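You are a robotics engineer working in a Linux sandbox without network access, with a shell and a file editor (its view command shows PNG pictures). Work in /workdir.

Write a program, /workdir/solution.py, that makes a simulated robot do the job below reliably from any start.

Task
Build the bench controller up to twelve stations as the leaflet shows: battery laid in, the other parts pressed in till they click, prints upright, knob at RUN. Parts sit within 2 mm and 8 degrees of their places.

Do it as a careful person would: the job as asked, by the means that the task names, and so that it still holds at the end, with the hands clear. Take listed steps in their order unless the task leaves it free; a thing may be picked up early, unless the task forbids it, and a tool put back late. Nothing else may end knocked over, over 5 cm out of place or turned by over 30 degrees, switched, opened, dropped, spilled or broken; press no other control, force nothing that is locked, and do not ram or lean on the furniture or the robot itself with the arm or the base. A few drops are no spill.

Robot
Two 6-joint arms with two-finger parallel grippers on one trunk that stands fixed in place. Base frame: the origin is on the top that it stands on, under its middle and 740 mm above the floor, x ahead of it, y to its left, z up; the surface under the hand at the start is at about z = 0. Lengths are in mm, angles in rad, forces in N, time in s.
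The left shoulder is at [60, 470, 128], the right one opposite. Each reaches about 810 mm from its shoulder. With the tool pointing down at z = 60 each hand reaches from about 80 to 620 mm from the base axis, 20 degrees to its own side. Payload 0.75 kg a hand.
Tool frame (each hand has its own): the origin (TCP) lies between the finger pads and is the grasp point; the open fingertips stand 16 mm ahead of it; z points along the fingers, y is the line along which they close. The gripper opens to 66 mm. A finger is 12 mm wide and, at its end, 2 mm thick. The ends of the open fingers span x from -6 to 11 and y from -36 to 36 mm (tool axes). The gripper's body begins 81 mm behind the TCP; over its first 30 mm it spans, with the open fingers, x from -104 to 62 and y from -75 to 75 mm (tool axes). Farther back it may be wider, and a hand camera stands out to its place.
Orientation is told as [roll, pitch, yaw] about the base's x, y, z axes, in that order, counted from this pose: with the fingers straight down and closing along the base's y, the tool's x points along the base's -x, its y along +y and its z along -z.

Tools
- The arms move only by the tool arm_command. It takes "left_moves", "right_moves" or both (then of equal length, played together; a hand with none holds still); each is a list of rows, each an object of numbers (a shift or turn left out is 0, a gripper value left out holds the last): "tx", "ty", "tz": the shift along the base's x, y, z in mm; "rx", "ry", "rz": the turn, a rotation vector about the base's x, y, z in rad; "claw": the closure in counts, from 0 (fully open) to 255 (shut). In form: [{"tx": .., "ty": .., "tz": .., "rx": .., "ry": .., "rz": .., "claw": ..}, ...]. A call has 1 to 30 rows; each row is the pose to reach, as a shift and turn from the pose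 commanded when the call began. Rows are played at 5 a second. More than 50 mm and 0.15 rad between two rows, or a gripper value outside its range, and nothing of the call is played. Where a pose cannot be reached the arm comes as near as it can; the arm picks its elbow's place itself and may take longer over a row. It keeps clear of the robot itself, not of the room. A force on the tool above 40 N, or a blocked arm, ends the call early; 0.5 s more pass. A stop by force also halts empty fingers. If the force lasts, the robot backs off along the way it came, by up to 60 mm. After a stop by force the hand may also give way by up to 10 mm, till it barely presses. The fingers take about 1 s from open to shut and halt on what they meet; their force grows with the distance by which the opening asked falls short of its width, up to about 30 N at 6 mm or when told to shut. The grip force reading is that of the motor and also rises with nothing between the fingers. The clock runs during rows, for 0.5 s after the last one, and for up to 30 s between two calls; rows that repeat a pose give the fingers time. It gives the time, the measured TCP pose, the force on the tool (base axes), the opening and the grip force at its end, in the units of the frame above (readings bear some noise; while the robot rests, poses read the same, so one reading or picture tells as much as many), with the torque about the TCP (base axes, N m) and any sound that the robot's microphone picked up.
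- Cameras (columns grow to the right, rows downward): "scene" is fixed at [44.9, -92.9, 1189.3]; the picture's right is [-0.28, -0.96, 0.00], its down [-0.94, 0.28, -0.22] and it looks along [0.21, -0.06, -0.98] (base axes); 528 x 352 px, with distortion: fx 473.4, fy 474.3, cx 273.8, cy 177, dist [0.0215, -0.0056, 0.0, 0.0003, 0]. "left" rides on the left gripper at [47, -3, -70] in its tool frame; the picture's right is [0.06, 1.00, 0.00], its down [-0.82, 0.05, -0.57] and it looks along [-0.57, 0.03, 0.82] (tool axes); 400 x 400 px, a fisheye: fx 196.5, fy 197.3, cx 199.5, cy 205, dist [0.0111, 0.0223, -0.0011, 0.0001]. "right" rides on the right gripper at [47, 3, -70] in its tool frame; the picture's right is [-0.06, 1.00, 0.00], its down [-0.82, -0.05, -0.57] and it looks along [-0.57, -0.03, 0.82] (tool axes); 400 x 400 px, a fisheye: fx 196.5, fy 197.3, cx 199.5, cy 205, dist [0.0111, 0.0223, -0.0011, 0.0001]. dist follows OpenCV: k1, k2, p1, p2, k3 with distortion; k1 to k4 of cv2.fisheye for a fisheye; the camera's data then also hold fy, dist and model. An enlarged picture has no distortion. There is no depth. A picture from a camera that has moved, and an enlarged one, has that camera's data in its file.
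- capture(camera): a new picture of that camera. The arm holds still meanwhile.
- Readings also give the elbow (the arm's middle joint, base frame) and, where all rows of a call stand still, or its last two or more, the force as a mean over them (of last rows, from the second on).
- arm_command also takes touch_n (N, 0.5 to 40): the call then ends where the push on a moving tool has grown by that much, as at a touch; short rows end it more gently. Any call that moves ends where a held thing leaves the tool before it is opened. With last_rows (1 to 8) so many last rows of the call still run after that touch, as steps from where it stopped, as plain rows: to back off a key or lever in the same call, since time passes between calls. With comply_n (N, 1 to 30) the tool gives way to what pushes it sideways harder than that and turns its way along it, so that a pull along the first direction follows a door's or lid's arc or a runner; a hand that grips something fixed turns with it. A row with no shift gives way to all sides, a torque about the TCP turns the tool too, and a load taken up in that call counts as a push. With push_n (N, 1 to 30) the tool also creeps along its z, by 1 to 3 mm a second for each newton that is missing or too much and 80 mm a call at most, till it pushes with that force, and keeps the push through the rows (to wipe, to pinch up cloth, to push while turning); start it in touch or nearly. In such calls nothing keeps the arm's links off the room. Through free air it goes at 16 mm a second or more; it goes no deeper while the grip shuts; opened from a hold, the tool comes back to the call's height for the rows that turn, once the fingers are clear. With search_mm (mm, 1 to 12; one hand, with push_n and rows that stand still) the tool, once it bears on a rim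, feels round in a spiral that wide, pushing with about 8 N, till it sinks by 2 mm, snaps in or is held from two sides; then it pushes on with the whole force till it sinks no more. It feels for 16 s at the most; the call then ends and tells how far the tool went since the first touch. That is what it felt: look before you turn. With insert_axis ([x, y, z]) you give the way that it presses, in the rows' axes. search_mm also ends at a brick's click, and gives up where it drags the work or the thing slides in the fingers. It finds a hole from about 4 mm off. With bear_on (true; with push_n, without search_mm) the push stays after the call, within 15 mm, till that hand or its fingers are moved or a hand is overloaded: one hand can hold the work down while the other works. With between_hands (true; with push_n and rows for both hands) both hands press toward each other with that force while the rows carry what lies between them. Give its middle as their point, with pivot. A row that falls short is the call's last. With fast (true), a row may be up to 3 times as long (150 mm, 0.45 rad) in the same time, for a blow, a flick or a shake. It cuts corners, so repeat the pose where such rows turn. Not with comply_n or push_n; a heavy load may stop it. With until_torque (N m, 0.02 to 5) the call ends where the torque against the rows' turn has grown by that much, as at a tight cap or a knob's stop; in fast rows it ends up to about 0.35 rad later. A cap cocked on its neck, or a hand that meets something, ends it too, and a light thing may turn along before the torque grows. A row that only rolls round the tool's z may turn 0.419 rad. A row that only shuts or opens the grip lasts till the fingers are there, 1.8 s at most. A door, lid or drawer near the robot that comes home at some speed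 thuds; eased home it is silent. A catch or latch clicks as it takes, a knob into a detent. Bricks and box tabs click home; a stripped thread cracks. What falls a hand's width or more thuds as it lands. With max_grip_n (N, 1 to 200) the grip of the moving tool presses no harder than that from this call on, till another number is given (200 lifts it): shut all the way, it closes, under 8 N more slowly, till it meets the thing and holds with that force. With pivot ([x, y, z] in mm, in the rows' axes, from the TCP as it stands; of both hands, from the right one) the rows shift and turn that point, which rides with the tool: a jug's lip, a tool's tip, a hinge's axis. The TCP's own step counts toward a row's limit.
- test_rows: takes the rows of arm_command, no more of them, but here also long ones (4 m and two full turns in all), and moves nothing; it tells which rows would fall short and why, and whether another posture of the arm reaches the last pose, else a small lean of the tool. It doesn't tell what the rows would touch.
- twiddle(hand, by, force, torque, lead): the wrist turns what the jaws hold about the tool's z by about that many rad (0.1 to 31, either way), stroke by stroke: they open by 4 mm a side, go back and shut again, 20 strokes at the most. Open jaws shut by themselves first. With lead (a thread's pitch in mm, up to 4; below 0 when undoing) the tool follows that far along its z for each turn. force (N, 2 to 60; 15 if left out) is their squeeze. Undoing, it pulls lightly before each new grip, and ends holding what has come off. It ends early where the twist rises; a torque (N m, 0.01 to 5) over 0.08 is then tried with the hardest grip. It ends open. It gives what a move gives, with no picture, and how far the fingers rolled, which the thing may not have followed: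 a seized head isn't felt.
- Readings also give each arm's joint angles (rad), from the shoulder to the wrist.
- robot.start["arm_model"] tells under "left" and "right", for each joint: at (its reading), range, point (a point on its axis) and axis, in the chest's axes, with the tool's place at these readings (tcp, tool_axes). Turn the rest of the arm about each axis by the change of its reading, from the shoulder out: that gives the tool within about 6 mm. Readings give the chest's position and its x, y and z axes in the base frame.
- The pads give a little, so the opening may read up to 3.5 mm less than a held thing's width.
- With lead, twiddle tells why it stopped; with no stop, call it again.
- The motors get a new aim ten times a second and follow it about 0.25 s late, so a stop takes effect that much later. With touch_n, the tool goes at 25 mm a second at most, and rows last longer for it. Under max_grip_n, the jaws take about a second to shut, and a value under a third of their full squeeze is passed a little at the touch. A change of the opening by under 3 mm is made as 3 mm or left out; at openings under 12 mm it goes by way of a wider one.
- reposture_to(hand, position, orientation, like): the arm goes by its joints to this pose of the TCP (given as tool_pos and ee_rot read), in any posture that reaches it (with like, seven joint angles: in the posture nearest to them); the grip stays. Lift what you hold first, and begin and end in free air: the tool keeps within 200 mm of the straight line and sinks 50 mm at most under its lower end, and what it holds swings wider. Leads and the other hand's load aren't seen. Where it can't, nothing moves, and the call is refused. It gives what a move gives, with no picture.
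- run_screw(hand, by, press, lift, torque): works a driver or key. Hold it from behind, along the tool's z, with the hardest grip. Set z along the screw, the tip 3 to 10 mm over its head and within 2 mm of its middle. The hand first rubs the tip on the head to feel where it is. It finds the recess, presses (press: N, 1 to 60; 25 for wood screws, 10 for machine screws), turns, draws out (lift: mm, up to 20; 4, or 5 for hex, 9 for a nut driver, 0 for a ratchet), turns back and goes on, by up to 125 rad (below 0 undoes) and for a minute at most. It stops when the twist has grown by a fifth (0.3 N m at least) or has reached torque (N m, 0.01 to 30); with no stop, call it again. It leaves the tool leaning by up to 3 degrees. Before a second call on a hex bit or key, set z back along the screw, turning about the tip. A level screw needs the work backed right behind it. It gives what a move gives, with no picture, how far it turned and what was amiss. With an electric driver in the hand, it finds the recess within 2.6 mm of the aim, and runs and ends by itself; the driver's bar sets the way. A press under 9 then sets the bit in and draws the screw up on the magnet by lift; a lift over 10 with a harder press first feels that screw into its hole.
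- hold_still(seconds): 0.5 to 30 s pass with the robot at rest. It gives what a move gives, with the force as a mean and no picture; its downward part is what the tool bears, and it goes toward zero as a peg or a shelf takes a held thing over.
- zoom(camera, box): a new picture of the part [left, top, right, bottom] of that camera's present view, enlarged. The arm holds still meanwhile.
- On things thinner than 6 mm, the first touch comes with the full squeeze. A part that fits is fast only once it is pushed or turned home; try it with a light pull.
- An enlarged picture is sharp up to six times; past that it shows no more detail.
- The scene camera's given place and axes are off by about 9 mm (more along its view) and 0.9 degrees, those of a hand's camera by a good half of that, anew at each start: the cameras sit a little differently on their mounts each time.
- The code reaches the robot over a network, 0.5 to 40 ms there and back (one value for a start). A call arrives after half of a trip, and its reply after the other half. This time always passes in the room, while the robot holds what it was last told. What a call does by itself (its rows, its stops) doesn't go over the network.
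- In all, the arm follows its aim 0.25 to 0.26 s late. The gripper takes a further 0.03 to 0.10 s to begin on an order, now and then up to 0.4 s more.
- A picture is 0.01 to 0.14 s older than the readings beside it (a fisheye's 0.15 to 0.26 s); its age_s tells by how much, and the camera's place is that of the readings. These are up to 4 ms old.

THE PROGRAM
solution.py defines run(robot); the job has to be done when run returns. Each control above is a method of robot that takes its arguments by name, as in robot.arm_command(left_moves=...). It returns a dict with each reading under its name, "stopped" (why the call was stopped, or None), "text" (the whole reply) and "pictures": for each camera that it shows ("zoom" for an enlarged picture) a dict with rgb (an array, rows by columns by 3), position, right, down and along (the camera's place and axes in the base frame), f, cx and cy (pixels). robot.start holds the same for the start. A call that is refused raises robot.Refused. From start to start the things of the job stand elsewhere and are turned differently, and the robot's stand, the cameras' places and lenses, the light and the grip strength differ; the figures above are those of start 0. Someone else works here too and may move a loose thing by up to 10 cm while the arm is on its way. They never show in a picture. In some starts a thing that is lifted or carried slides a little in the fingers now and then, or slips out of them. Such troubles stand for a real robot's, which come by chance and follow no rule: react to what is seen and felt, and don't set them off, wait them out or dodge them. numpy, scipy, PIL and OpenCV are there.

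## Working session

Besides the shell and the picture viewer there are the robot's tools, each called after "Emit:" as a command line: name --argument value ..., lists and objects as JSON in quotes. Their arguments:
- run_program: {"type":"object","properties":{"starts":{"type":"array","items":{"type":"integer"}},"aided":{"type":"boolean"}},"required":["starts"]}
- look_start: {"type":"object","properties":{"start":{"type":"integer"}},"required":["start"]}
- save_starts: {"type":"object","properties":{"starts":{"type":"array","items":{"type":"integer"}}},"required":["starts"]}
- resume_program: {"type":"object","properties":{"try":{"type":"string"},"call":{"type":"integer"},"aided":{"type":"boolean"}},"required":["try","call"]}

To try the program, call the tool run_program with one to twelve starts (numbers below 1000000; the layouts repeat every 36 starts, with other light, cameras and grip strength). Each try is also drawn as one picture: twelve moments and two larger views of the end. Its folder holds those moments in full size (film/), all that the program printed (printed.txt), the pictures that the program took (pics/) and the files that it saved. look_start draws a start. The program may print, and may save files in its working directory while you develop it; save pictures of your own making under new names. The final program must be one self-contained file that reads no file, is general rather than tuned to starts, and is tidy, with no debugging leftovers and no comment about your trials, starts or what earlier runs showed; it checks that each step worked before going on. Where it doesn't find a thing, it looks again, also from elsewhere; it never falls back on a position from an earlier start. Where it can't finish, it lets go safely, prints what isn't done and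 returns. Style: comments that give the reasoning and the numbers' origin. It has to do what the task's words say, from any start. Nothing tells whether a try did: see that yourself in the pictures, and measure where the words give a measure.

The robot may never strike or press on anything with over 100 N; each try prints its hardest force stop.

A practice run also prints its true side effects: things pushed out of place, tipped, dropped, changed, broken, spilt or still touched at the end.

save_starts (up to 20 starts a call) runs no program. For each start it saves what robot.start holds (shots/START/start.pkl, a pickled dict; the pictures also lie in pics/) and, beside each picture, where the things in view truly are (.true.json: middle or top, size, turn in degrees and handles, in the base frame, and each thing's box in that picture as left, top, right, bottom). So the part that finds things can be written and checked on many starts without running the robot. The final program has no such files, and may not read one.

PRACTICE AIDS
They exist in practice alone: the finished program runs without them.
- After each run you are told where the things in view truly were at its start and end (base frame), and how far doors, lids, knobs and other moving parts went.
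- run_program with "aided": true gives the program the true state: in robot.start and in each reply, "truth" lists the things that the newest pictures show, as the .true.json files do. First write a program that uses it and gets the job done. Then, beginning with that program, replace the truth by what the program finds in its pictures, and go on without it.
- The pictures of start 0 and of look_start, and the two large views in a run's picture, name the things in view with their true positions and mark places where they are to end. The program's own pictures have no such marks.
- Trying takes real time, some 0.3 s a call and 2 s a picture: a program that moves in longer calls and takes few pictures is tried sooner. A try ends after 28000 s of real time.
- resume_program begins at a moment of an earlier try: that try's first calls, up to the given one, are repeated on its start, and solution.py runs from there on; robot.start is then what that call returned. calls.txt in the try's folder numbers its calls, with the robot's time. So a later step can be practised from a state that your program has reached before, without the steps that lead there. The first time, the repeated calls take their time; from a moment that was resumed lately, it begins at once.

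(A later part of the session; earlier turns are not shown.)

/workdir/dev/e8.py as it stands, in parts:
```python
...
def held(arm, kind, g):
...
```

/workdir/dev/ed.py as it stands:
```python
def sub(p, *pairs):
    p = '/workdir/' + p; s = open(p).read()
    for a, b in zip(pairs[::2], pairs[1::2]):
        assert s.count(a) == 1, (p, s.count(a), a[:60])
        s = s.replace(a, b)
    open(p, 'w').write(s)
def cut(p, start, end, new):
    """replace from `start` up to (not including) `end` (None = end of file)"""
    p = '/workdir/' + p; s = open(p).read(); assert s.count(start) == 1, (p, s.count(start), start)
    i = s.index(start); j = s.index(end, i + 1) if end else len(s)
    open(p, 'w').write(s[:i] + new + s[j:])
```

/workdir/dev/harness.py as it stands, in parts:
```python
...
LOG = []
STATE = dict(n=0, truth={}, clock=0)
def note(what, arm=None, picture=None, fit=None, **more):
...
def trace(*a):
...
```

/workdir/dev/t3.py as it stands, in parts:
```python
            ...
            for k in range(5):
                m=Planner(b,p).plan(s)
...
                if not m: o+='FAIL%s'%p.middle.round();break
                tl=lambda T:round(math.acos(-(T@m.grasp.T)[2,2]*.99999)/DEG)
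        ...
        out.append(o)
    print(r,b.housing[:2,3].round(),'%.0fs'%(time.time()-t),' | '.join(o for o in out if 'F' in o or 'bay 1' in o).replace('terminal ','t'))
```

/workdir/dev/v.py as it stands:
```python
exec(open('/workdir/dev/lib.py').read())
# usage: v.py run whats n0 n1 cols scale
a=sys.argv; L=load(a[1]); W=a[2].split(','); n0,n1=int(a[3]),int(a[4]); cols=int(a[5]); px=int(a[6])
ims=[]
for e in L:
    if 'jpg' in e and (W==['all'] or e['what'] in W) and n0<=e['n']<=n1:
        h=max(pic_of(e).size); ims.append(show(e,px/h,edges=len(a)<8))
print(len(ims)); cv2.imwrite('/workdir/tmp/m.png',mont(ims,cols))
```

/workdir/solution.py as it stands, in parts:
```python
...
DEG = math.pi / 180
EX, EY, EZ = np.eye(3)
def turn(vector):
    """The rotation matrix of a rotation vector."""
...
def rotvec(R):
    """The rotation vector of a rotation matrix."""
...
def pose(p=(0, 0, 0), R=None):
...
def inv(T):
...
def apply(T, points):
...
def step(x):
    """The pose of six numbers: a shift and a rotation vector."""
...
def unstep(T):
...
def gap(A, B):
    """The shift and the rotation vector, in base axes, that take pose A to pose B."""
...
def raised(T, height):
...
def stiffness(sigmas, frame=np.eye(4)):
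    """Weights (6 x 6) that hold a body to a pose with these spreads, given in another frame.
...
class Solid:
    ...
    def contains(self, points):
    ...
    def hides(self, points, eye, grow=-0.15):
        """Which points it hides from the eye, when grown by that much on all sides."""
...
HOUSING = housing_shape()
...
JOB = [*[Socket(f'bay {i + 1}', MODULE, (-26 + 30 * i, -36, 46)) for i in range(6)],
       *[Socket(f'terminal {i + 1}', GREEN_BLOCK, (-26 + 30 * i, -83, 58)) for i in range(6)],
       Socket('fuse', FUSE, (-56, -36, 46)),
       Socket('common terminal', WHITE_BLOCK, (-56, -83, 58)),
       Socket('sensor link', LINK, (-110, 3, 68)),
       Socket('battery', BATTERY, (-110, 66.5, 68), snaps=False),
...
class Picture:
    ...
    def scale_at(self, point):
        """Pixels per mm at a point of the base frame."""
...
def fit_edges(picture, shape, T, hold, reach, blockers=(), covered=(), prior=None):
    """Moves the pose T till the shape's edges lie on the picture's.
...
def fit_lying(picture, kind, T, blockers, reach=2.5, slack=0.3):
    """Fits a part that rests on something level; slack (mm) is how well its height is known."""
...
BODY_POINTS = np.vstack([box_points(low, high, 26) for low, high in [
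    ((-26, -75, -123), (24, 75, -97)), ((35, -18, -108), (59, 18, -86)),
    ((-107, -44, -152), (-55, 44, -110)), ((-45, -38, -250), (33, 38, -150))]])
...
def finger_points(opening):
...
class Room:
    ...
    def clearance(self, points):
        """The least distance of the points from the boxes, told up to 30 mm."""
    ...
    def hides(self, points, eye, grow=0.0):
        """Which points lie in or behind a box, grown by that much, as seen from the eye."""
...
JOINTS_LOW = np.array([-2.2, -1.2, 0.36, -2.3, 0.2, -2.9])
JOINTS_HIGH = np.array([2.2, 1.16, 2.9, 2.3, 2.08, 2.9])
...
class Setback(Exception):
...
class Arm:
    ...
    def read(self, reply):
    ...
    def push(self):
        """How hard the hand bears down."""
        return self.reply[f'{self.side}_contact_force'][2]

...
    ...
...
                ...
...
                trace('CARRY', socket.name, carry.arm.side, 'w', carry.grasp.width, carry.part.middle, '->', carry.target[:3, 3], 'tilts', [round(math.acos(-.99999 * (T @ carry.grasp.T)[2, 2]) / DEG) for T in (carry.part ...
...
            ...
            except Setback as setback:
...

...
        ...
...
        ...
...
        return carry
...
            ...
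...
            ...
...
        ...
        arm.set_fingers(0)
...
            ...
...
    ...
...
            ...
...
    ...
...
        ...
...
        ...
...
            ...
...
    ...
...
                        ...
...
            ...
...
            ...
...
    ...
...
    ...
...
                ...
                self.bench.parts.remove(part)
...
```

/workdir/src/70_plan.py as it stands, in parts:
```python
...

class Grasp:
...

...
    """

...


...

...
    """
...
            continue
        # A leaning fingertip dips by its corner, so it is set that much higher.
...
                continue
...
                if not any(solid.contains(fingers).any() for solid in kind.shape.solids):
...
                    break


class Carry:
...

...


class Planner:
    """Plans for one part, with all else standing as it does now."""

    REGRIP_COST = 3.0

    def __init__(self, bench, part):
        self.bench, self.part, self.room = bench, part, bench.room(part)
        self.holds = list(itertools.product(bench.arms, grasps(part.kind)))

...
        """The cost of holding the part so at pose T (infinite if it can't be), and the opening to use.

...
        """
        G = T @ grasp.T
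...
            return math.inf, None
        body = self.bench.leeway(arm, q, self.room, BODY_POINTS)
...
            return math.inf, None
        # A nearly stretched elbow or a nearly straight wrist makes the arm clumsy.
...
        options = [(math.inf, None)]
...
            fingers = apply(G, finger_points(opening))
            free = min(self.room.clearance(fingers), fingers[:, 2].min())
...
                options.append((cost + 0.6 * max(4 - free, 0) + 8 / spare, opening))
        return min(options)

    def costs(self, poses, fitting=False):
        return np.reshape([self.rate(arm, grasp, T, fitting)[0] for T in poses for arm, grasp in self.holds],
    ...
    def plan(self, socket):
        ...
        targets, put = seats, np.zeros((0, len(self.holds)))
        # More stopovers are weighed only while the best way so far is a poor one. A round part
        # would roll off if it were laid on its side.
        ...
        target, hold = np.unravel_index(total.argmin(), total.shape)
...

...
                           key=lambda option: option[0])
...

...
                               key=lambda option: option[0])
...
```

```bash
cd /workdir && python - <<'EOF'
exec(open('dev/ed.py').read())
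cut('src/70_plan.py','class Grasp:','class Carry:','''class Grasp:
    """A way to hold a part.

    T is the gripper's pose in the part's frame and width what it grips; the fingers need an
    opening of `span` to get round that.
    """

    def __init__(self, T, width, span, cost=0.0):
        self.T, self.width, self.span, self.cost = T, width, span, cost


def grasps(kind, steps=28, slants=((0, 0),), up=np.zeros(3)):
    """Each grip from all round (from above, if `up` is given), askew by each pair of slants.

    With 28 steps a part is stood up by leaning the hand 4/7 of a quarter turn toward its camera
    and then 3/7 toward its bulky side, which both just clear the bench.
    """
    for (point, axis, width, cost), sign, k in itertools.product(kind.grips, (1, -1), range(steps)):
        top = EZ - axis * axis[2]
        z = turn(axis * k * 2 * math.pi / steps) @ (-EZ if top.any() else EX)
        if up.any() and z @ up > -0.75:
            continue
        # A leaning fingertip dips by its corner, so it is set that much higher.
        square = pose(point + top * 2.5 * math.hypot(*z[:2]), np.c_[np.cross(sign * axis, z), sign * axis, z])
        for skew, twist in slants:
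            if width * math.sin(max(abs(skew), abs(twist))) > 11:  # a fingertip would miss its face
                continue
            T = square @ pose(R=turn(EZ * twist) @ turn(EX * skew))
            for span in width + np.array([0, 2, 4, 7]):
                fingers = apply(T, finger_points(span + 0.5))
                if not any(solid.contains(fingers).any() for solid in kind.shape.solids):
                    yield Grasp(T, width, span, cost + 40 * skew ** 2 + 20 * twist ** 2)
                    break


''')
cut('src/70_plan.py','class Carry:','    def costs','''class Carry:
    """One arm takes a part and lets it go at the target pose; `fits` if that is in its socket."""

    def __init__(self, part, arm, grasp, target, fits=False, cost=0.0):
        self.part, self.arm, self.grasp, self.target, self.fits, self.cost = part, arm, grasp, target, fits, cost


class Planner:
    """Plans for one part, with all else standing as it does now."""

    REGRIP_COST = 3.0

    def __init__(self, bench, part):
        self.bench, self.part, self.room = bench, part, bench.room(part)
        self.holds = list(itertools.product(bench.arms, grasps(part.kind)))

    def rate(self, arm, grasp, T, fitting=False, slack=0.0):
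        """The cost of holding the part so at pose T (infinite if it can't be), and the opening to use.

        Plans are made with margins; slack = 1 gives these up, for a plan that is under way.
        """
        G = T @ grasp.T
        tilt = math.acos(np.clip(-G[2, 2], -1, 1))
        q = arm.solve(G, 0.04 * slack) if tilt < (45 if fitting else 60) * DEG else None
        if q is None or (fitting and arm.solve(raised(G, 25), 0.04 * slack) is None):
            return math.inf, None
        body = self.bench.leeway(arm, q, self.room, BODY_POINTS)
        if body < 4 - 3 * slack:
            return math.inf, None
        # A nearly stretched elbow or a nearly straight wrist makes the arm clumsy.
        cost = (grasp.cost + arm.reluctance(q) + (9 if fitting else 1) * tilt ** 2 + 10 * G[2, 1] ** 2
                + 0.1 * max(22 - body, 0) + (10 if fitting else 4) * max(0.8 - q[2], 0) + 6 * max(0.55 - q[4], 0)
                + 20 * max(0.1 - min(*(q - JOINTS_LOW), *(JOINTS_HIGH - q)), 0))
        options = [(math.inf, None)]
        for spare in (8, 5) if fitting else (18, 12, 7):
            opening = max(grasp.span + spare, 15)  # under 12 mm the fingers would go by way of a wider one
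            fingers = apply(G, finger_points(opening))
            free = min(self.room.clearance(fingers), fingers[:, 2].min())
            if free > 1 - 2 * slack:
                options.append((cost + 0.6 * max(4 - free, 0) + 8 / spare, opening))
        return min(options)

''')
cut('src/70_plan.py','''        arm, grasp = self.holds[hold]''',None,'''        return Carry(self.part, *self.holds[hold], targets[target], target < len(seats), total.min())

    def stopover(self, arm, grasp):
        """Any good pose on the bench for the part as it is held; None if there is none."""
        kind = self.part.kind
        rests = [rest for rest in kind.rests[:1 if kind.is_round else None] if (rest @ grasp.T)[2, 2] < -0.5]
        cost, target = min([(self.rate(arm, grasp, T)[0], T) for T in self.stages(rests)] + [(1e9, None)],
                           key=lambda option: option[0])
        return target

    def fetch(self):
        """A carry out of a tight place, with the fingers askew if need be; None if there is none."""
        slants = list(itertools.product(np.arange(-24, 25, 6) * DEG, np.arange(-24, 25, 12) * DEG))
        holds = itertools.product(self.bench.arms, grasps(self.part.kind, 90, slants, self.part.T[2, :3]))
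        cost, arm, grasp = min([(self.rate(*hold, self.part.T)[0], *hold) for hold in holds] + [(1e9, None, None)],
                               key=lambda option: option[0])
        target = self.stopover(arm, grasp) if arm else None
        return None if target is None else Carry(self.part, arm, grasp, target, cost=cost)


''')
EOF
cat > src/80_build.py <<'EOF'
# ---------------------------------------------------------------------------------------------
# Handling the parts.
# ---------------------------------------------------------------------------------------------

class Builder:
    SURE_LEAD = 45  # mm of edge; a wrong way of lying wins by less than half of that

    def __init__(self, bench):
        self.bench, self.scout = bench, Scout(bench)

    def undone(self):
        return [socket for socket in JOB if not any(part.socket is socket for part in self.bench.parts)]

    def build(self):
        """Fills the sockets in the leaflet's order, and gives up on one after 16 carries or setbacks."""
        self.scout.survey(200, self.bench.arms[1].gripper()[:3, 3])
        attempts = dict.fromkeys(JOB, 0)
        while self.undone() and max(attempts.values()) < 16:
            socket = self.undone()[0]
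            attempts[socket] += 1
            try:
                self.free_hands()
                carry = self.choose(socket)
                trace('CARRY', socket.name, carry.arm.side, 'w', carry.grasp.width, carry.part.middle, '->', carry.target[:3, 3], 'tilts', [round(math.acos(-.99999 * (T @ carry.grasp.T)[2, 2]) / DEG) for T in (carry.part.T, carry.target)], 'cost %.1f lead %.0f' % (carry.cost, carry.part.lead))
                self.take(carry)
                if carry.fits:
                    self.fit(carry.arm, socket, carry.target)
                else:
                    self.put_down(carry.arm, carry.target)
            except Setback as setback:
                print(f'At the {socket.name}: {setback}.')
                trace('SETBACK', socket.name, setback)
                if isinstance(setback, Lost):
                    self.scout.survey(170, setback.point, 140)

    def choose(self, socket):
        """The next carry toward filling the socket."""
        def loose():
            return [part for part in self.bench.parts if part.kind is socket.kind and not part.socket]

        for distance in (150, 240):
            if not loose():
                self.scout.survey(distance, self.bench.housing[:3, 3])
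        if not loose():
            raise Setback(f'no {socket.kind.name} was found')
        # Parts between the arms go first, as that is where parts are passed from one to the other.
        between = np.mean([arm.shoulder for arm in self.bench.arms], 0)
        parts = sorted(loose(), key=lambda part: np.linalg.norm(part.middle - between))
        for part in parts:
            carry = Planner(self.bench, part).plan(socket)
            if carry:
                return carry
        self.scout.examine(parts[0])
        planner = Planner(self.bench, parts[0])
        carry = planner.plan(socket) or planner.fetch()
        if not carry:
            raise Setback(f'the {socket.kind.name} cannot be reached')
        return carry

    def take(self, carry):
        """Picks the part up, after a last look at it from just above."""
        arm, part, grasp, planned = carry.arm, carry.part, carry.grasp, carry.part.T
        _, opening = Planner(self.bench, part).rate(arm, grasp, planned)
        self.bench.travel(arm, arm.lifted(arm.reach(planned @ grasp.T), 50), opening)
        if self.hidden(arm, part) and len(part.views) > 1 and part.lead > self.SURE_LEAD:
            pass
        elif not self.scout.check(arm, part) or (part.lead < self.SURE_LEAD and len(part.views) < 4):
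            self.scout.examine(part)
            raise Setback(f'the {part.kind.name} needed a second look')
        if not part.same(part.T, planned):
            raise Setback(f'the {part.kind.name} lies otherwise than it seemed')
        if part.kind.is_round:
            part.T = part.T @ pose(R=turn(EZ * rotvec(inv(part.T) @ planned)[2]))
        arm.glide(arm.reach(part.T @ grasp.T), (38, 28, 20))
        if not self.hidden(arm, part):
            picture = arm.look(part.middle, part.kind.shape.radius + 12)
            fit = fit_lying(picture, part.kind, part.T, self.bench.blockers(arm, picture, part.middle, part.kind.shape.radius, part))
            note('pre', arm, picture, fit); trace('pre %.2f' % fit.support, gap(part.T, fit.T) / [1, 1, 1, DEG, DEG, DEG])
            if fit.support < 0.3:
                raise Setback(f'the {part.kind.name} has moved')
            part.T = fit.T
        arm.glide(arm.reach(part.T @ grasp.T), (15, 10, 5, 0))
        arm.settle(part.T @ grasp.T, (1.5, 1.2, 0.03), 3)
        # Shutting centres the part between the fingers, and leaves the rest of the miss as it is.
        miss = unstep(inv(part.T @ grasp.T) @ arm.gripper()) * [1, 0, 1, 0, 1, 0]
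        arm.set_fingers(0)
        trace('shut', arm.opening, arm.reply[arm.side + '_gripper_force'], miss[:3])
        if not grasp.width - 4 < arm.opening < grasp.span + 2:
            part.put(part.T)
            arm.awkward.append(arm.q)
            arm.set_fingers(opening)
            raise Setback(f'the fingers did not shut squarely on the {part.kind.name}')
        arm.part, arm.grasp = part, Grasp(grasp.T @ step(miss), grasp.width, grasp.span)
        arm.rise()

    def hidden(self, arm, part):
        """Whether most of a part lies behind something as the arm's camera sees it."""
        return self.bench.room(part).hides(raised(part.T, 2)[:3, 3] + part.hull @ part.T[:3, :3].T, arm.camera()[:3, 3]).mean() > 0.4

    def measure_grasp(self, arm):
        """Sees how the part sits in the fingers, where it may have slid and turned."""
        shape, grasp = arm.part.kind.shape, arm.grasp
        picture = arm.look(apply(arm.load_pose(), shape.middle), shape.radius + 12)
        hold = stiffness([3, 0.4, 2, 0.02, 0.1, 0.02], inv(grasp.T))

        def refit(x, z, pitch):
            T = arm.gripper() @ step((x, 0, z, 0, pitch, 0)) @ inv(grasp.T)
            return fit_edges(picture, shape, T, hold, 2.5 * picture.scale_at(T[:3, 3]), arm.fingers())

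        fit = refit(0, 0, 0)
        if fit.support < 0.45:
            slides = itertools.product((0, -4, 4), (0, -3, 4), (0, -0.25, 0.25, -0.5, 0.5))
            fit = max((refit(*slide) for slide in slides), key=evidence)
        note('held', arm, picture, fit, name=arm.part.kind.name, grasp=grasp.T); trace('held %.2f' % fit.support, arm.opening, unstep(inv(arm.gripper()) @ fit.T @ grasp.T) / [1, 1, 1, DEG, DEG, DEG])
        if fit.support > 0.3:
            grasp.T = inv(fit.T) @ arm.gripper()
        return fit.support > 0.3

    def put_down(self, arm, target=None):
        """Stands the held part on the bench: at the target, or else wherever it can be."""
        part, planner = arm.part, Planner(self.bench, arm.part)
        self.measure_grasp(arm)
        if target is None or planner.rate(arm, arm.grasp, target, slack=1)[1] is None:
            target = planner.stopover(arm, arm.grasp)
            trace('stopover', target is not None and target[:3, 3])
        if target is None:
            raise Setback(f'there is no place to put the {part.kind.name} down')
        _, opening = planner.rate(arm, arm.grasp, target, slack=1)
        self.bench.travel(arm, arm.lifted(arm.reach(target @ arm.grasp.T), 40))
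        self.measure_grasp(arm)
        if planner.rate(arm, arm.grasp, target, slack=1)[1] is None:
            raise Setback(f'the {part.kind.name} has turned in the fingers')
        arm.glide(arm.reach(target @ arm.grasp.T), (28, 18, 11, 6, 3, 0))
        trace('put', gap(target, arm.load_pose()) / [1, 1, 1, DEG, DEG, DEG], arm.push())
        if (arm.load_pose() - target)[2, 3] > 6:
            arm.awkward.append(arm.q)
            raise Setback('something lies where the part was to go')
        part.put(target)
        self.let_go(arm, opening)
        if not self.scout.check(arm, part):
            self.scout.examine(part)

    @staticmethod
    def let_go(arm, opening):
        arm.part = None
        arm.set_fingers(opening)
        arm.rise()

    def sight_socket(self, arm, socket):
        """The housing's pose as this camera sees it now, which takes out what the calibration left."""
        bench, point = self.bench, apply(self.bench.housing, socket.place[:3, 3])
        picture = arm.look(point, 90)
        blockers = arm.fingers() + [(solid, arm.load_pose() if part is arm.part else part.T)
                                    for part in bench.parts if part.socket or part is arm.part
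                                    for solid in part.kind.shape.solids]
        hold = stiffness([0.4, 0.4, 0.2, 0.002, 0.002, 0.002], inv(socket.place))
        fit = fit_edges(picture, HOUSING, bench.housing, hold, 2 * picture.scale_at(point), blockers,
                        [part.socket.name for part in bench.parts if part.socket])
        note('socket', arm, picture, fit); trace('socket %.2f' % fit.support, fit.count, unstep(inv(bench.housing @ socket.place) @ fit.T @ socket.place) / [1, 1, 1, DEG, DEG, DEG])
        return fit.T if fit.support > 0.45 and fit.count > 60 else bench.housing

    def fit(self, arm, socket, seat):
        """Sets the held part into its socket and presses it home."""
        part, planner, place = arm.part, Planner(self.bench, arm.part), inv(self.bench.housing) @ seat
        self.measure_grasp(arm)
        self.bench.travel(arm, arm.lifted(arm.reach(seat @ arm.grasp.T), 50))
        for _ in range(3):
            arm.straight(raised(seat @ arm.grasp.T, socket.depth + 14), stride=10)
            seen = self.measure_grasp(arm)
            seat = self.sight_socket(arm, socket) @ place
            _, opening = planner.rate(arm, arm.grasp, seat, fitting=True, slack=1)
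            if not seen or opening is None:
                raise Setback(f'the {part.kind.name} sits badly in the fingers')
            # The sockets' lead-in takes up 2 mm, so 0.8 mm and as much again at the part's ends will do.
            above = raised(seat @ arm.grasp.T, socket.depth + 4.5)
            arm.straight(above, stride=5)
            arm.settle(above, (0.8, 3, min(0.03, 1.1 / part.kind.shape.radius)))
            trace('near', unstep(inv(seat) @ arm.load_pose()) / [1, 1, 1, DEG, DEG, DEG])
            arm.sounds = ''
            arm.straight(seat @ arm.grasp.T, stride=3, trust=0)
            if self.press(arm, socket, seat):
                break
        else:
            arm.awkward.append(arm.q)
            raise Setback(f'the {part.kind.name} did not go home')
        part.put(seat)
        part.socket = socket
        self.let_go(arm, opening)
        picture = arm.look(part.middle, part.kind.shape.radius + 20)
        fit = fit_edges(picture, part.kind.shape, seat, stiffness([.4, .4, 3, .02, .02, .02]), 8, self.bench.blockers(arm, picture, part.middle, 30, part))
        note('done', arm, picture, fit, name=socket.name); trace('DONE', socket.name, arm.sounds, '%.2f' % fit.support, unstep(inv(seat) @ fit.T) / [1, 1, 1, DEG, DEG, DEG])

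    @staticmethod
    def press(arm, socket, seat):
        """Pushes harder step by step till the part clicks, and then eases off; True if it is home."""
        def height():
            return (arm.load_pose() - seat)[2, 3]

        def home():
            return arm.sounds.count('snap') > arm.sounds.count('pop') if socket.snaps else height() < 1.5

        rest = arm.aim
        for force in range(6, 49, 6):
            trace('press', force - 6, unstep(inv(seat) @ arm.load_pose()) / [1, 1, 1, DEG, DEG, DEG], arm.reply[arm.side + '_contact_force'])
            on_rim = force > 12 and height() > socket.depth - 2
            if home() or on_rim or arm.push() > (31 if socket.snaps else 12) or not arm.lean(rest, force):
                break
        arm.lean(rest, 0)
        return home()

    def free_hands(self):
        """After a setback: lifts the hands clear, and puts down or gives up what they held."""
        for arm in self.bench.arms:
            if arm.part and arm.opening < arm.grasp.width - 4:
                part, arm.part = arm.part, None
                self.bench.parts.remove(part)
                raise Lost(f'the {part.kind.name} has slipped from the fingers', arm.gripper()[:3, 3])
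            if self.bench.leeway(arm, arm.q, self.bench.room(arm.part), finger_points(arm.opening)) < 15:
                arm.rise()
            if arm.part:
                self.put_down(arm)


EOF
cat > dev/e10.py <<'EOF'
def main(robot):
    b = Bench(robot); b.get_ready(); B = Builder(b)
    note('cal', H=b.housing, leaflet=b.leaflet, x=b.calibration.x, arms=[(a.offsets, a.stand, a.mount) for a in b.arms], scene=robot.start['pictures']['scene']['position'])
    trace('calibrated', b.housing[:3, 3], b.leaflet[:2, 3], [round(float(e['support']), 2) for e in LOG if 'support' in e])
    choose = B.choose
    def spy(socket):
        note('parts', parts=[(p.kind.name, p.T, p.lead) for p in b.parts], sockets=[p.socket and p.socket.name for p in b.parts])
        if B.scout.missing(): trace('missing', [k.name for k in B.scout.missing()])
        if STATE['clock'] > 2600: raise SystemError('too long')
        return choose(socket)
    B.choose = spy
    B.build()
    print('undone', [s.name for s in B.undone()], STATE['clock'])
    for a in b.arms: b.park(a)
EOF
python - <<'EOF'
exec(open('dev/ed.py').read())
sub('dev/t3.py',"m=Planner(b,p).plan(s)\n","m=Planner(b,p).plan(s)\n                if not m: m=Planner(b,p).fetch();o+=' FETCH'\n","print(r,b.housing[:2,3].round(),'%.0fs'%(time.time()-t),' | '.join(out)","print(r,b.housing[:2,3].round(),'%.0fs'%(time.time()-t),' | '.join(o for o in out if 'F' in o or 'bay 1' in o)")
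EOF
export OMP_NUM_THREADS=1; (python dev/t3.py 0 > tmp/o0 2>&1 &  python dev/t3.py 1 > tmp/o1 2>&1; wait); cat tmp/o0 tmp/o1; cat src/*.py dev/harness.py dev/e10.py > solution.py
```

```text
014_start1 [356.  54.] 52s bay 1: 11 l44/0>0 l6/39>51 l6/0>0 | t6: FETCH 4 r20/17>17 r16/0>0
014_start6 [352.  53.] 56s bay 1: 11 l44/0>0 l6/39>51 l6/0>0
014_start11 [ 357. -149.] 32s bay 1: 7 l6/38>51 r6/0>0
014_start15 [350. -48.] 90s bay 1: 11 l44/0>0 l6/39>51 l6/0>0 | battery: FETCH 8 l26/26>26 l26/13>13
014_start3 [302. 100.] 76s bay 1: 11 l44/0>0 l6/39>51 l6/0>0
014_start10 [360. -45.] 44s bay 1: 11 l44/0>0 l6/39>51 l6/0>0 | bay 4: FETCH 13 l6/32>33 r6/39>51 r6/0>0
014_start13 [356.  48.] 47s bay 1: 10 r44/38>51 r6/13>13
```

Emit:
run_program --starts '[0,16,10,15]' --aided true

```text
start 0: the program ran to its end; ended at 1400 s after 1111 calls; force stops 0; side effects: bc cover is still touched; picture: runs/015_start0/film.png
truly, at the start (base frame, mm): backup battery middle [522.0, -191.0, 9.0], turned -12.0 degrees; two-station module middle [182.0, 2.0, 11.0], turned 135.0 degrees; two-station module middle [306.0, 117.0, 11.0], turned 97.0 degrees; two-station module middle [570.0, 199.0, 11.0], turned -128.0 degrees; two-station module middle [371.0, 93.0, 11.0], turned -124.0 degrees; two-station module middle [429.0, 219.0, 11.0], turned -104.0 degrees; two-station module middle [519.0, 34.0, 11.0], turned -1.0 degrees; green terminal block middle [230.0, -494.0, 10.0], turned 84.0 degrees; green terminal block middle [184.0, -268.0, 10.0], turned 93.0 degrees; green terminal block middle [513.0, -273.0, 10.0], turned 52.0 degrees; green terminal block middle [586.0, -382.0, 10.0], turned 22.0 degrees; green terminal block middle [218.0,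 -355.0, 10.0], turned -134.0 degrees; green terminal block middle [187.0, -502.0, 10.0], turned -5.0 degrees; white terminal block middle [359.0, -596.0, 10.0], turned -158.0 degrees; blue fuse carrier middle [584.0, 285.0, 8.0], turned -52.0 degrees; orange sensor link middle [244.0, 51.0, 9.0], turned -88.0 degrees
truly, at the end (base frame, mm): backup battery middle [421.0, -40.0, 77.0], turned -90.0 degrees; two-station module middle [319.0, -124.0, 62.0], turned -90.0 degrees; two-station module middle [319.0, -154.0, 62.0], turned -90.0 degrees; two-station module middle [319.0, -274.0, 62.0], turned -90.0 degrees; two-station module middle [319.0, -184.0, 62.0], turned -90.0 degrees; two-station module middle [319.0, -214.0, 62.0], turned -90.0 degrees; two-station module middle [319.0, -244.0, 62.0], turned -90.0 degrees; green terminal block middle [272.0, -214.0, 68.0], turned -90.0 degrees; green terminal block middle [272.0, -124.0, 68.0], turned -90.0 degrees; green terminal block middle [272.0, -274.0, 68.0], turned -89.0 degrees; green terminal block middle [272.0, -244.0, 68.0], turned -89.0 degrees; green terminal block middle [272.0, -154.0, 68.0], turned -90.0 degrees; green terminal block middle [272.0, -184.0, 68.0], turned -91.0 degrees; white terminal block middle [272.0, -94.0, 68.0], turned -91.0 degrees; blue fuse carrier middle [319.0, -94.0, 57.0], turned -90.0 degrees; orange sensor link middle [358.0, -40.0, 77.0], turned -90.0 degrees
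At the bay 1: no clear way for the right arm.
At the bay 1: no clear way for the right arm.
At the bay 5: the module is not where it was.
At the terminal 2: the green block needed a second look.
At the cover: the cover did not go home.
At the cover: there is no place to put the cover down.
At the cover: there is no place to put the cover down.
At the cover: there is no place to put the cover down.
At the cover: there is no place to put the cover down.
At the cover: there is no place to put the cover down.
At the cover: there is no place to put the cover down.
At the cover: there is no place to put the cover down.
At the cover: there is no place to put the cover down.
At the cover: there is no place to put the cover down.
At the cover: there is no place to put the cover down.
At the cover: there is no place to put the cover down.
At the cover: there is no place to put the cover down.
At the cover: there is no place to put the cover down.
At the cover: there is no place to put the cover down.
At the cover: there is no place to put the cover down.
undone ['cover'] 1395.6

start 16: the program ran to its end; ended at 1471 s after 1220 calls; force stops 1, the hardest at 41 N; side effects: none; picture: runs/015_start16/film.png
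truly, at the start (base frame, mm): backup battery middle [341.0, 84.0, 9.0], turned 19.0 degrees; two-station module middle [334.0, 342.0, 11.0], turned -49.0 degrees; two-station module middle [84.0, 201.0, 11.0], turned 78.0 degrees; two-station module middle [237.0, 252.0, 11.0], turned -92.0 degrees; two-station module middle [171.0, 369.0, 11.0], turned -111.0 degrees; two-station module middle [55.0, 117.0, 11.0], turned -64.0 degrees; two-station module middle [492.0, 55.0, 11.0], turned 59.0 degrees; green terminal block middle [190.0, -97.0, 10.0], turned 173.0 degrees; green terminal block middle [193.0, -633.0, 10.0], turned -83.0 degrees; green terminal block middle [533.0, -298.0, 10.0], turned -1.0 degrees; green terminal block middle [397.0, -383.0, 10.0], turned -39.0 degrees; green terminal block middle [126.0, -349.0, 10.0], turned 120.0 degrees; green terminal block middle [208.0, -379.0, 10.0], turned -27.0 degrees; white terminal block middle [285.0, -617.0, 10.0], turned 136.0 degrees; blue fuse carrier middle [419.0, 280.0, 8.0], turned 149.0 degrees; orange sensor link middle [253.0, 137.0, 9.0], turned -80.0 degrees
truly, at the end (base frame, mm): backup battery middle [422.0, -39.0, 77.0], turned -90.0 degrees; two-station module middle [319.0, -274.0, 62.0], turned -90.0 degrees; two-station module middle [319.0, -154.0, 62.0], turned -90.0 degrees; two-station module middle [319.0, -184.0, 62.0], turned -90.0 degrees; two-station module middle [319.0, -214.0, 62.0], turned -90.0 degrees; two-station module middle [319.0, -124.0, 62.0], turned -90.0 degrees; two-station module middle [319.0, -244.0, 62.0], turned -90.0 degrees; green terminal block middle [272.0, -124.0, 68.0], turned -90.0 degrees; green terminal block middle [272.0, -154.0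, 68.0], turned -89.0 degrees; green terminal block middle [272.0, -184.0, 68.0], turned -89.0 degrees; blue fuse carrier middle [319.0, -94.0, 57.0], turned -90.0 degrees; orange sensor link middle [358.0, -40.0, 77.0], turned -90.0 degrees; red blanking cap middle [269.0, -40.0, 77.0], turned 5.0 degrees; red blanking cap middle [311.0, -40.0, 77.0], turned 167.0 degrees; selector knob middle [413.0, -238.0, 88.0], turned -91.0 degrees; wiring cover middle [303.0, -183.0, 91.0], turned -90.0 degrees
At the bay 5: the fingers did not shut squarely on the module.
At the terminal 2: the green block needed a second look.
At the terminal 2: the right arm fell short: out of reach.
At the terminal 2: the right arm fell short: out of reach.
At the terminal 2: the green block did not go home.
At the terminal 2: no clear way for the right arm.
At the terminal 2: no clear way for the right arm.
At the fuse: no clear way for the right arm.
At the fuse: the fuse carrier needed a second look.
At the battery: the battery needed a second look.
At the battery: the battery lies otherwise than it seemed.
At the battery: the right arm fell short: out of reach.
At the battery: the right arm fell short: out of reach.
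undone [] 1467.3

start 10: the program ran to its end; ended at 1224 s after 652 calls; force stops 0; side effects: none; picture: runs/015_start10/film.png
truly, at the start (base frame, mm): backup battery middle [382.0, 360.0, 9.0], turned -72.0 degrees; two-station module middle [374.0, 281.0, 11.0], turned 180.0 degrees; two-station module middle [384.0, 493.0, 11.0], turned -49.0 degrees; two-station module middle [110.0, 105.0, 11.0], turned -78.0 degrees; two-station module middle [455.0, 214.0, 11.0], turned -153.0 degrees; two-station module middle [321.0, 138.0, 11.0], turned 128.0 degrees; green terminal block middle [203.0, -435.0, 10.0], turned -171.0 degrees; green terminal block middle [248.0, -477.0, 10.0], turned -129.0 degrees; green terminal block middle [161.0, -125.0, 10.0], turned 118.0 degrees; green terminal block middle [487.0, -257.0, 10.0], turned -91.0 degrees; green terminal block middle [417.0, -399.0, 10.0], turned 150.0 degrees; green terminal block middle [313.0, -389.0, 10.0], turned 120.0 degrees; white terminal block middle [313.0, -266.0, 10.0], turned -22.0 degrees; blue fuse carrier middle [172.0, 290.0, 8.0], turned -169.0 degrees; orange sensor link middle [533.0, 88.0, 9.0], turned -165.0 degrees; red blanking cap middle [517.0, 164.0, 9.0], turned -75.0 degrees
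truly, at the end (base frame, mm): backup battery middle [382.0, 360.0, 9.0], turned -72.0 degrees; two-station module middle [503.0, -5.0, 11.0], turned 25.0 degrees; two-station module middle [319.0, -84.0, 62.0], turned -90.0 degrees; two-station module middle [319.0, -144.0, 62.0], turned -90.0 degrees; two-station module middle [319.0, -24.0, 62.0], turned -90.0 degrees; two-station module middle [319.0, -114.0, 62.0], turned -90.0 degrees; two-station module middle [319.0, -54.0, 62.0], turned -90.0 degrees; green terminal block middle [203.0, -435.0, 10.0], turned -171.0 degrees; green terminal block middle [248.0, -477.0, 10.0], turned -129.0 degrees; green terminal block middle [161.0, -125.0, 10.0], turned 118.0 degrees; green terminal block middle [487.0, -257.0, 10.0], turned -91.0 degrees; green terminal block middle [417.0, -399.0, 10.0], turned 150.0 degrees; green terminal block middle [313.0, -389.0, 10.0], turned 120.0 degrees; white terminal block middle [313.0, -266.0, 10.0], turned -22.0 degrees; blue fuse carrier middle [172.0, 290.0, 8.0], turned -169.0 degrees; orange sensor link middle [533.0, 88.0, 9.0], turned -165.0 degrees
At the bay 2: no clear way for the left arm.
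At the bay 2: no clear way for the left arm.
At the bay 2: no clear way for the left arm.
At the bay 2: no clear way for the left arm.
At the bay 2: no clear way for the left arm.
At the bay 2: no clear way for the left arm.
At the bay 2: the module sits badly in the fingers.
At the bay 2: the module lies otherwise than it seemed.
At the bay 6: the fingers did not shut squarely on the module.
At the bay 6: the module cannot be reached.
At the bay 6: the left arm fell short: out of reach.
At the bay 6: the module cannot be reached.
At the bay 6: the module cannot be reached.
At the bay 6: the module cannot be reached.
At the bay 6: the module cannot be reached.
At the bay 6: the module cannot be reached.
At the bay 6: the module cannot be reached.
At the bay 6: the module cannot be reached.
At the bay 6: the module cannot be reached.
At the bay 6: the module cannot be reached.
At the bay 6: the module cannot be reached.
At the bay 6: the module cannot be reached.
At the bay 6: the module cannot be reached.
At the bay 6: the module cannot be reached.
undone ['bay 6', 'terminal 1', 'terminal 2', 'terminal 3', 'terminal 4', 'terminal 5', 'terminal 6', 'fuse', 'common terminal', 'sensor link', 'battery', 'cap 1', 'cap 2', 'knob', 'cover'] 1203.9

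start 15: the program ran to its end; ended at 727 s after 637 calls; force stops 0; side effects: none; picture: runs/015_start15/film.png
truly, at the start (base frame, mm): backup battery middle [532.0, 24.0, 9.0], turned -50.0 degrees; two-station module middle [245.0, 259.0, 11.0], turned -129.0 degrees; two-station module middle [541.0, 117.0, 11.0], turned -128.0 degrees; two-station module middle [393.0, 180.0, 11.0], turned 35.0 degrees; two-station module middle [174.0, 66.0, 11.0], turned 13.0 degrees; two-station module middle [183.0, 398.0, 11.0], turned -165.0 degrees; two-station module middle [270.0, 429.0, 11.0], turned 163.0 degrees; green terminal block middle [202.0, -79.0, 10.0], turned -4.0 degrees; green terminal block middle [198.0, -15.0, 10.0], turned 113.0 degrees; green terminal block middle [190.0, -398.0, 10.0], turned -117.0 degrees; green terminal block middle [134.0, -124.0, 10.0], turned 66.0 degrees; green terminal block middle [226.0, -363.0, 10.0], turned -100.0 degrees; green terminal block middle [414.0, -290.0, 10.0], turned -56.0 degrees; white terminal block middle [231.0, -490.0, 10.0], turned -18.0 degrees; blue fuse carrier middle [549.0, 400.0, 8.0], turned 11.0 degrees; orange sensor link middle [484.0, 292.0, 9.0], turned -159.0 degrees
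truly, at the end (base frame, mm): backup battery middle [532.0, 24.0, 9.0], turned -50.0 degrees; two-station module middle [319.0, -24.0, 62.0], turned -90.0 degrees; two-station module middle [541.0, 117.0, 11.0], turned -128.0 degrees; two-station module middle [319.0, -54.0, 62.0], turned -90.0 degrees; two-station module middle [436.0, 448.0, 11.0], turned -112.0 degrees; two-station module middle [319.0, -84.0, 62.0], turned -89.0 degrees; two-station module middle [106.0, 118.0, 11.0], turned 158.0 degrees; green terminal block middle [202.0, -79.0, 10.0], turned -4.0 degrees; green terminal block middle [198.0, -15.0, 10.0], turned 113.0 degrees; green terminal block middle [190.0, -398.0, 10.0], turned -117.0 degrees; green terminal block middle [134.0, -124.0, 10.0], turned 66.0 degrees; green terminal block middle [226.0, -363.0, 10.0], turned -100.0 degrees; green terminal block middle [414.0, -290.0, 10.0], turned -56.0 degrees; white terminal block middle [231.0, -490.0, 10.0], turned -18.0 degrees; orange sensor link middle [484.0, 292.0, 9.0], turned -159.0 degrees; red blanking cap middle [477.0, 224.0, 9.0], turned -32.0 degrees
At the bay 2: the module is not where it was.
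At the bay 2: the left arm fell short: out of reach.
At the bay 2: something lies where the part was to go.
At the bay 4: no clear way for the left arm.
At the bay 4: no clear way for the left arm.
At the bay 4: no clear way for the left arm.
At the bay 4: no clear way for the left arm.
At the bay 4: no clear way for the left arm.
At the bay 4: no clear way for the left arm.
At the bay 4: no clear way for the left arm.
At the bay 4: no clear way for the left arm.
At the bay 4: no clear way for the left arm.
At the bay 4: no clear way for the left arm.
At the bay 4: no clear way for the left arm.
At the bay 4: no clear way for the left arm.
At the bay 4: no clear way for the left arm.
At the bay 4: no clear way for the left arm.
At the bay 4: no clear way for the left arm.
undone ['bay 4', 'bay 5', 'bay 6', 'terminal 1', 'terminal 2', 'terminal 3', 'terminal 4', 'terminal 5', 'terminal 6', 'fuse', 'common terminal', 'sensor link', 'battery', 'cap 1', 'cap 2', 'knob', 'cover'] 692.5
```

```bash
cd /workdir
for s in 0 16 10 15; do echo "== $s"; grep -E "calibrated|cpu" runs/015_start$s/trace.txt | cut -c1-220; grep -m1 -B3 CARRY runs/015_start$s/trace.txt | grep -v calibrated | cut -c1-140; done
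echo; grep -A32 "CARRY cover" runs/015_start0/trace.txt | cut -c1-130; python dev/v.py 015_start0 held,socket 1050 1085 4 300
```

```text
== 0
  87  134.2 calibrated [ 356.4 -149.8    0. ] [-28. 220.] [0.91, 0.92, 0.86, 0.62, 0.48, 0.81, 0.73, 0.86, 0.79, 0.91, 0.79, 0.74, 0.77, 0.87, 0.73, 0.87, 0.68, 0.79, 0.77, 0.73, 0.63, 0.8, 0.84, 0.74]
1111 1400.1 cpu 154.926907725
 172  194.4 CARRY bay 1 right w 44 [182.2   1.1  11. ] -> [ 115. -105.    0.] tilts [39, 51] cost 7.4 lead 45
== 16
  88  135.1 calibrated [ 360.2 -144.     0. ] [ 16. 244.] [0.46, 0.92, 0.92, 0.82, 0.61, 0.8, 0.49, 0.4, 0.67, 0.73, 0.78, 0.7, 0.47, 0.73, 0.87, 0.75, 0.89, 0.73, 0.82, 0.86, 0.85, 0.74, 0.83, 0.87, 0.8]
1220 1470.8 cpu 125.469755385
 231  231.8 CARRY bay 1 left w 44 [ 56.4 118.8  11. ] -> [167.   31.1  11. ] tilts [13, 13] cost 10.8 lead 69
== 10
  81  130.2 calibrated [359.7 -44.7   0.1] [ 16. 214.] [0.92, 0.93, 0.77, 0.66, 0.84, 0.81, 0.86, 0.7, 0.85, 0.83, 0.93, 0.74, 0.93, 0.74, 0.8, 0.88, 0.8, 0.79, 0.84, 0.87, 0.78]
 652 1224.0 cpu 552.1083471569999
 247  221.8 CARRY bay 1 left w 44 [111.8 107.9  11.5] -> [130. 166.  11.] tilts [0, 0] cost 10.7 lead 74
== 15
  79  126.1 calibrated [350.6 -47.8   0. ] [ 84. 235.] [0.92, 0.93, 0.84, 0.7, 0.86, 0.84, 0.87, 0.69, 0.88, 0.84, 0.92, 0.8, 0.87, 0.75, 0.89, 0.84, 0.87, 0.83, 0.87, 0.89, 0.82]
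 637  726.8 cpu 149.855835791
 351  311.3 missing ['white block']
 351  311.3 CARRY bay 1 left w 44 [169.7  68.9  10.9] -> [438.  463.9  11. ] tilts [0, 0] cost 10.7 lead 65

1049 1351.7 CARRY cover right w 33.5 [ 430.3 -449.7    8. ] -> [ 304.3 -184.5   80. ] tilts [13, 13] cost 4.3 lead 407
1056 1361.2 pre 0.63 [-0.  -0.3  0.3 -0.1 -0.1 -0. ]
1058 1363.9 shut 32.9 30.2 [ 0.5  0.  -0.1]
1061 1366.6 held 0.62 32.9 [-0.2  0.  -2.9 -0.3  1.6  0. ]
1065 1371.9 held 0.64 32.9 [ 0.3  0.3 -0.6 -0.7  0.1 -0.5]
1066 1371.9 socket 0.70 98 [ 0.1  0.6 -0.3  0.3 -0.   0.1]
1069 1374.8 near [-0.7 -0.2  8.7  0.2  0.  -0.3]
1070 1376.1 press 0 [-1.2  1.2  6.7  0.6  0.1 -0.2] [-2.4, -1.8, 14.6]
1071 1376.8 press 6 [-1.3  1.5  6.3  0.6  0.2 -0.2] [-0.9, -1.5, 15.8]
1072 1377.5 press 12 [-1.2  1.5  6.   0.6  0.2 -0.2] [-1.5, -0.7, 23.2]
1076 1380.4 held 0.64 32.9 [ 0.1  0.1 -0.4 -0.6  0.2 -0.2]
1077 1380.4 socket 0.71 87 [ 0.1  0.9 -0.2 -0.  -0.   0.1]
1078 1381.6 near [-0.3  0.1 10.7  0.1  0.1  0.2]
1079 1383.1 press 0 [-1.4  1.3  6.1  0.5  0.5 -0.1] [-3.2, -2.1, 16.4]
1080 1383.8 press 6 [-1.3  1.4  6.1  0.6  0.5 -0.1] [-0.8, -0.6, 17.3]
1081 1384.5 press 12 [-1.2  1.4  6.2  0.6  0.4 -0.1] [-1.5, -2.4, 22.8]
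1085 1387.5 held 0.66 32.9 [-0.   0.1 -0.  -0.3 -0.4 -0.2]
1086 1387.5 socket 0.77 79 [ 0.3  0.9 -0.1  0.1 -0.   0. ]
1088 1389.4 near [-0.2 -0.   8.8  0.  -0.   0.1]
1089 1390.7 press 0 [-1.6  1.7  6.   0.2  0.1  0.1] [-2.2, -0.1, 12.9]
1090 1391.5 press 6 [-1.6  1.8  6.   0.7  0.4  0.2] [1.2, 2.6, 16.7]
1091 1392.2 press 12 [-1.6  1.9  6.   0.7  0.4  0.2] [-0.2, 1.9, 25.6]
1092 1392.9 SETBACK cover the cover did not go home
1095 1395.6 held 0.63 33.3 [-0.   0.1 -0.3 -0.5 -0.9  0.1]
1095 1395.6 stopover False
1095 1395.6 SETBACK cover there is no place to put the cover down
1096 1395.6 held 0.64 33.3 [ 0.1  0.3 -0.1 -0.   0.  -0. ]
1096 1395.6 stopover False
1096 1395.6 SETBACK cover there is no place to put the cover down
1097 1395.6 held 0.64 33.3 [ 0.1 -0.  -0.1 -0.3 -0.  -0.1]
1097 1395.6 stopover False
1097 1395.6 SETBACK cover there is no place to put the cover down
1098 1395.6 held 0.65 33.3 [-0.   0.3  0.  -0.   0.  -0. ]
6
```

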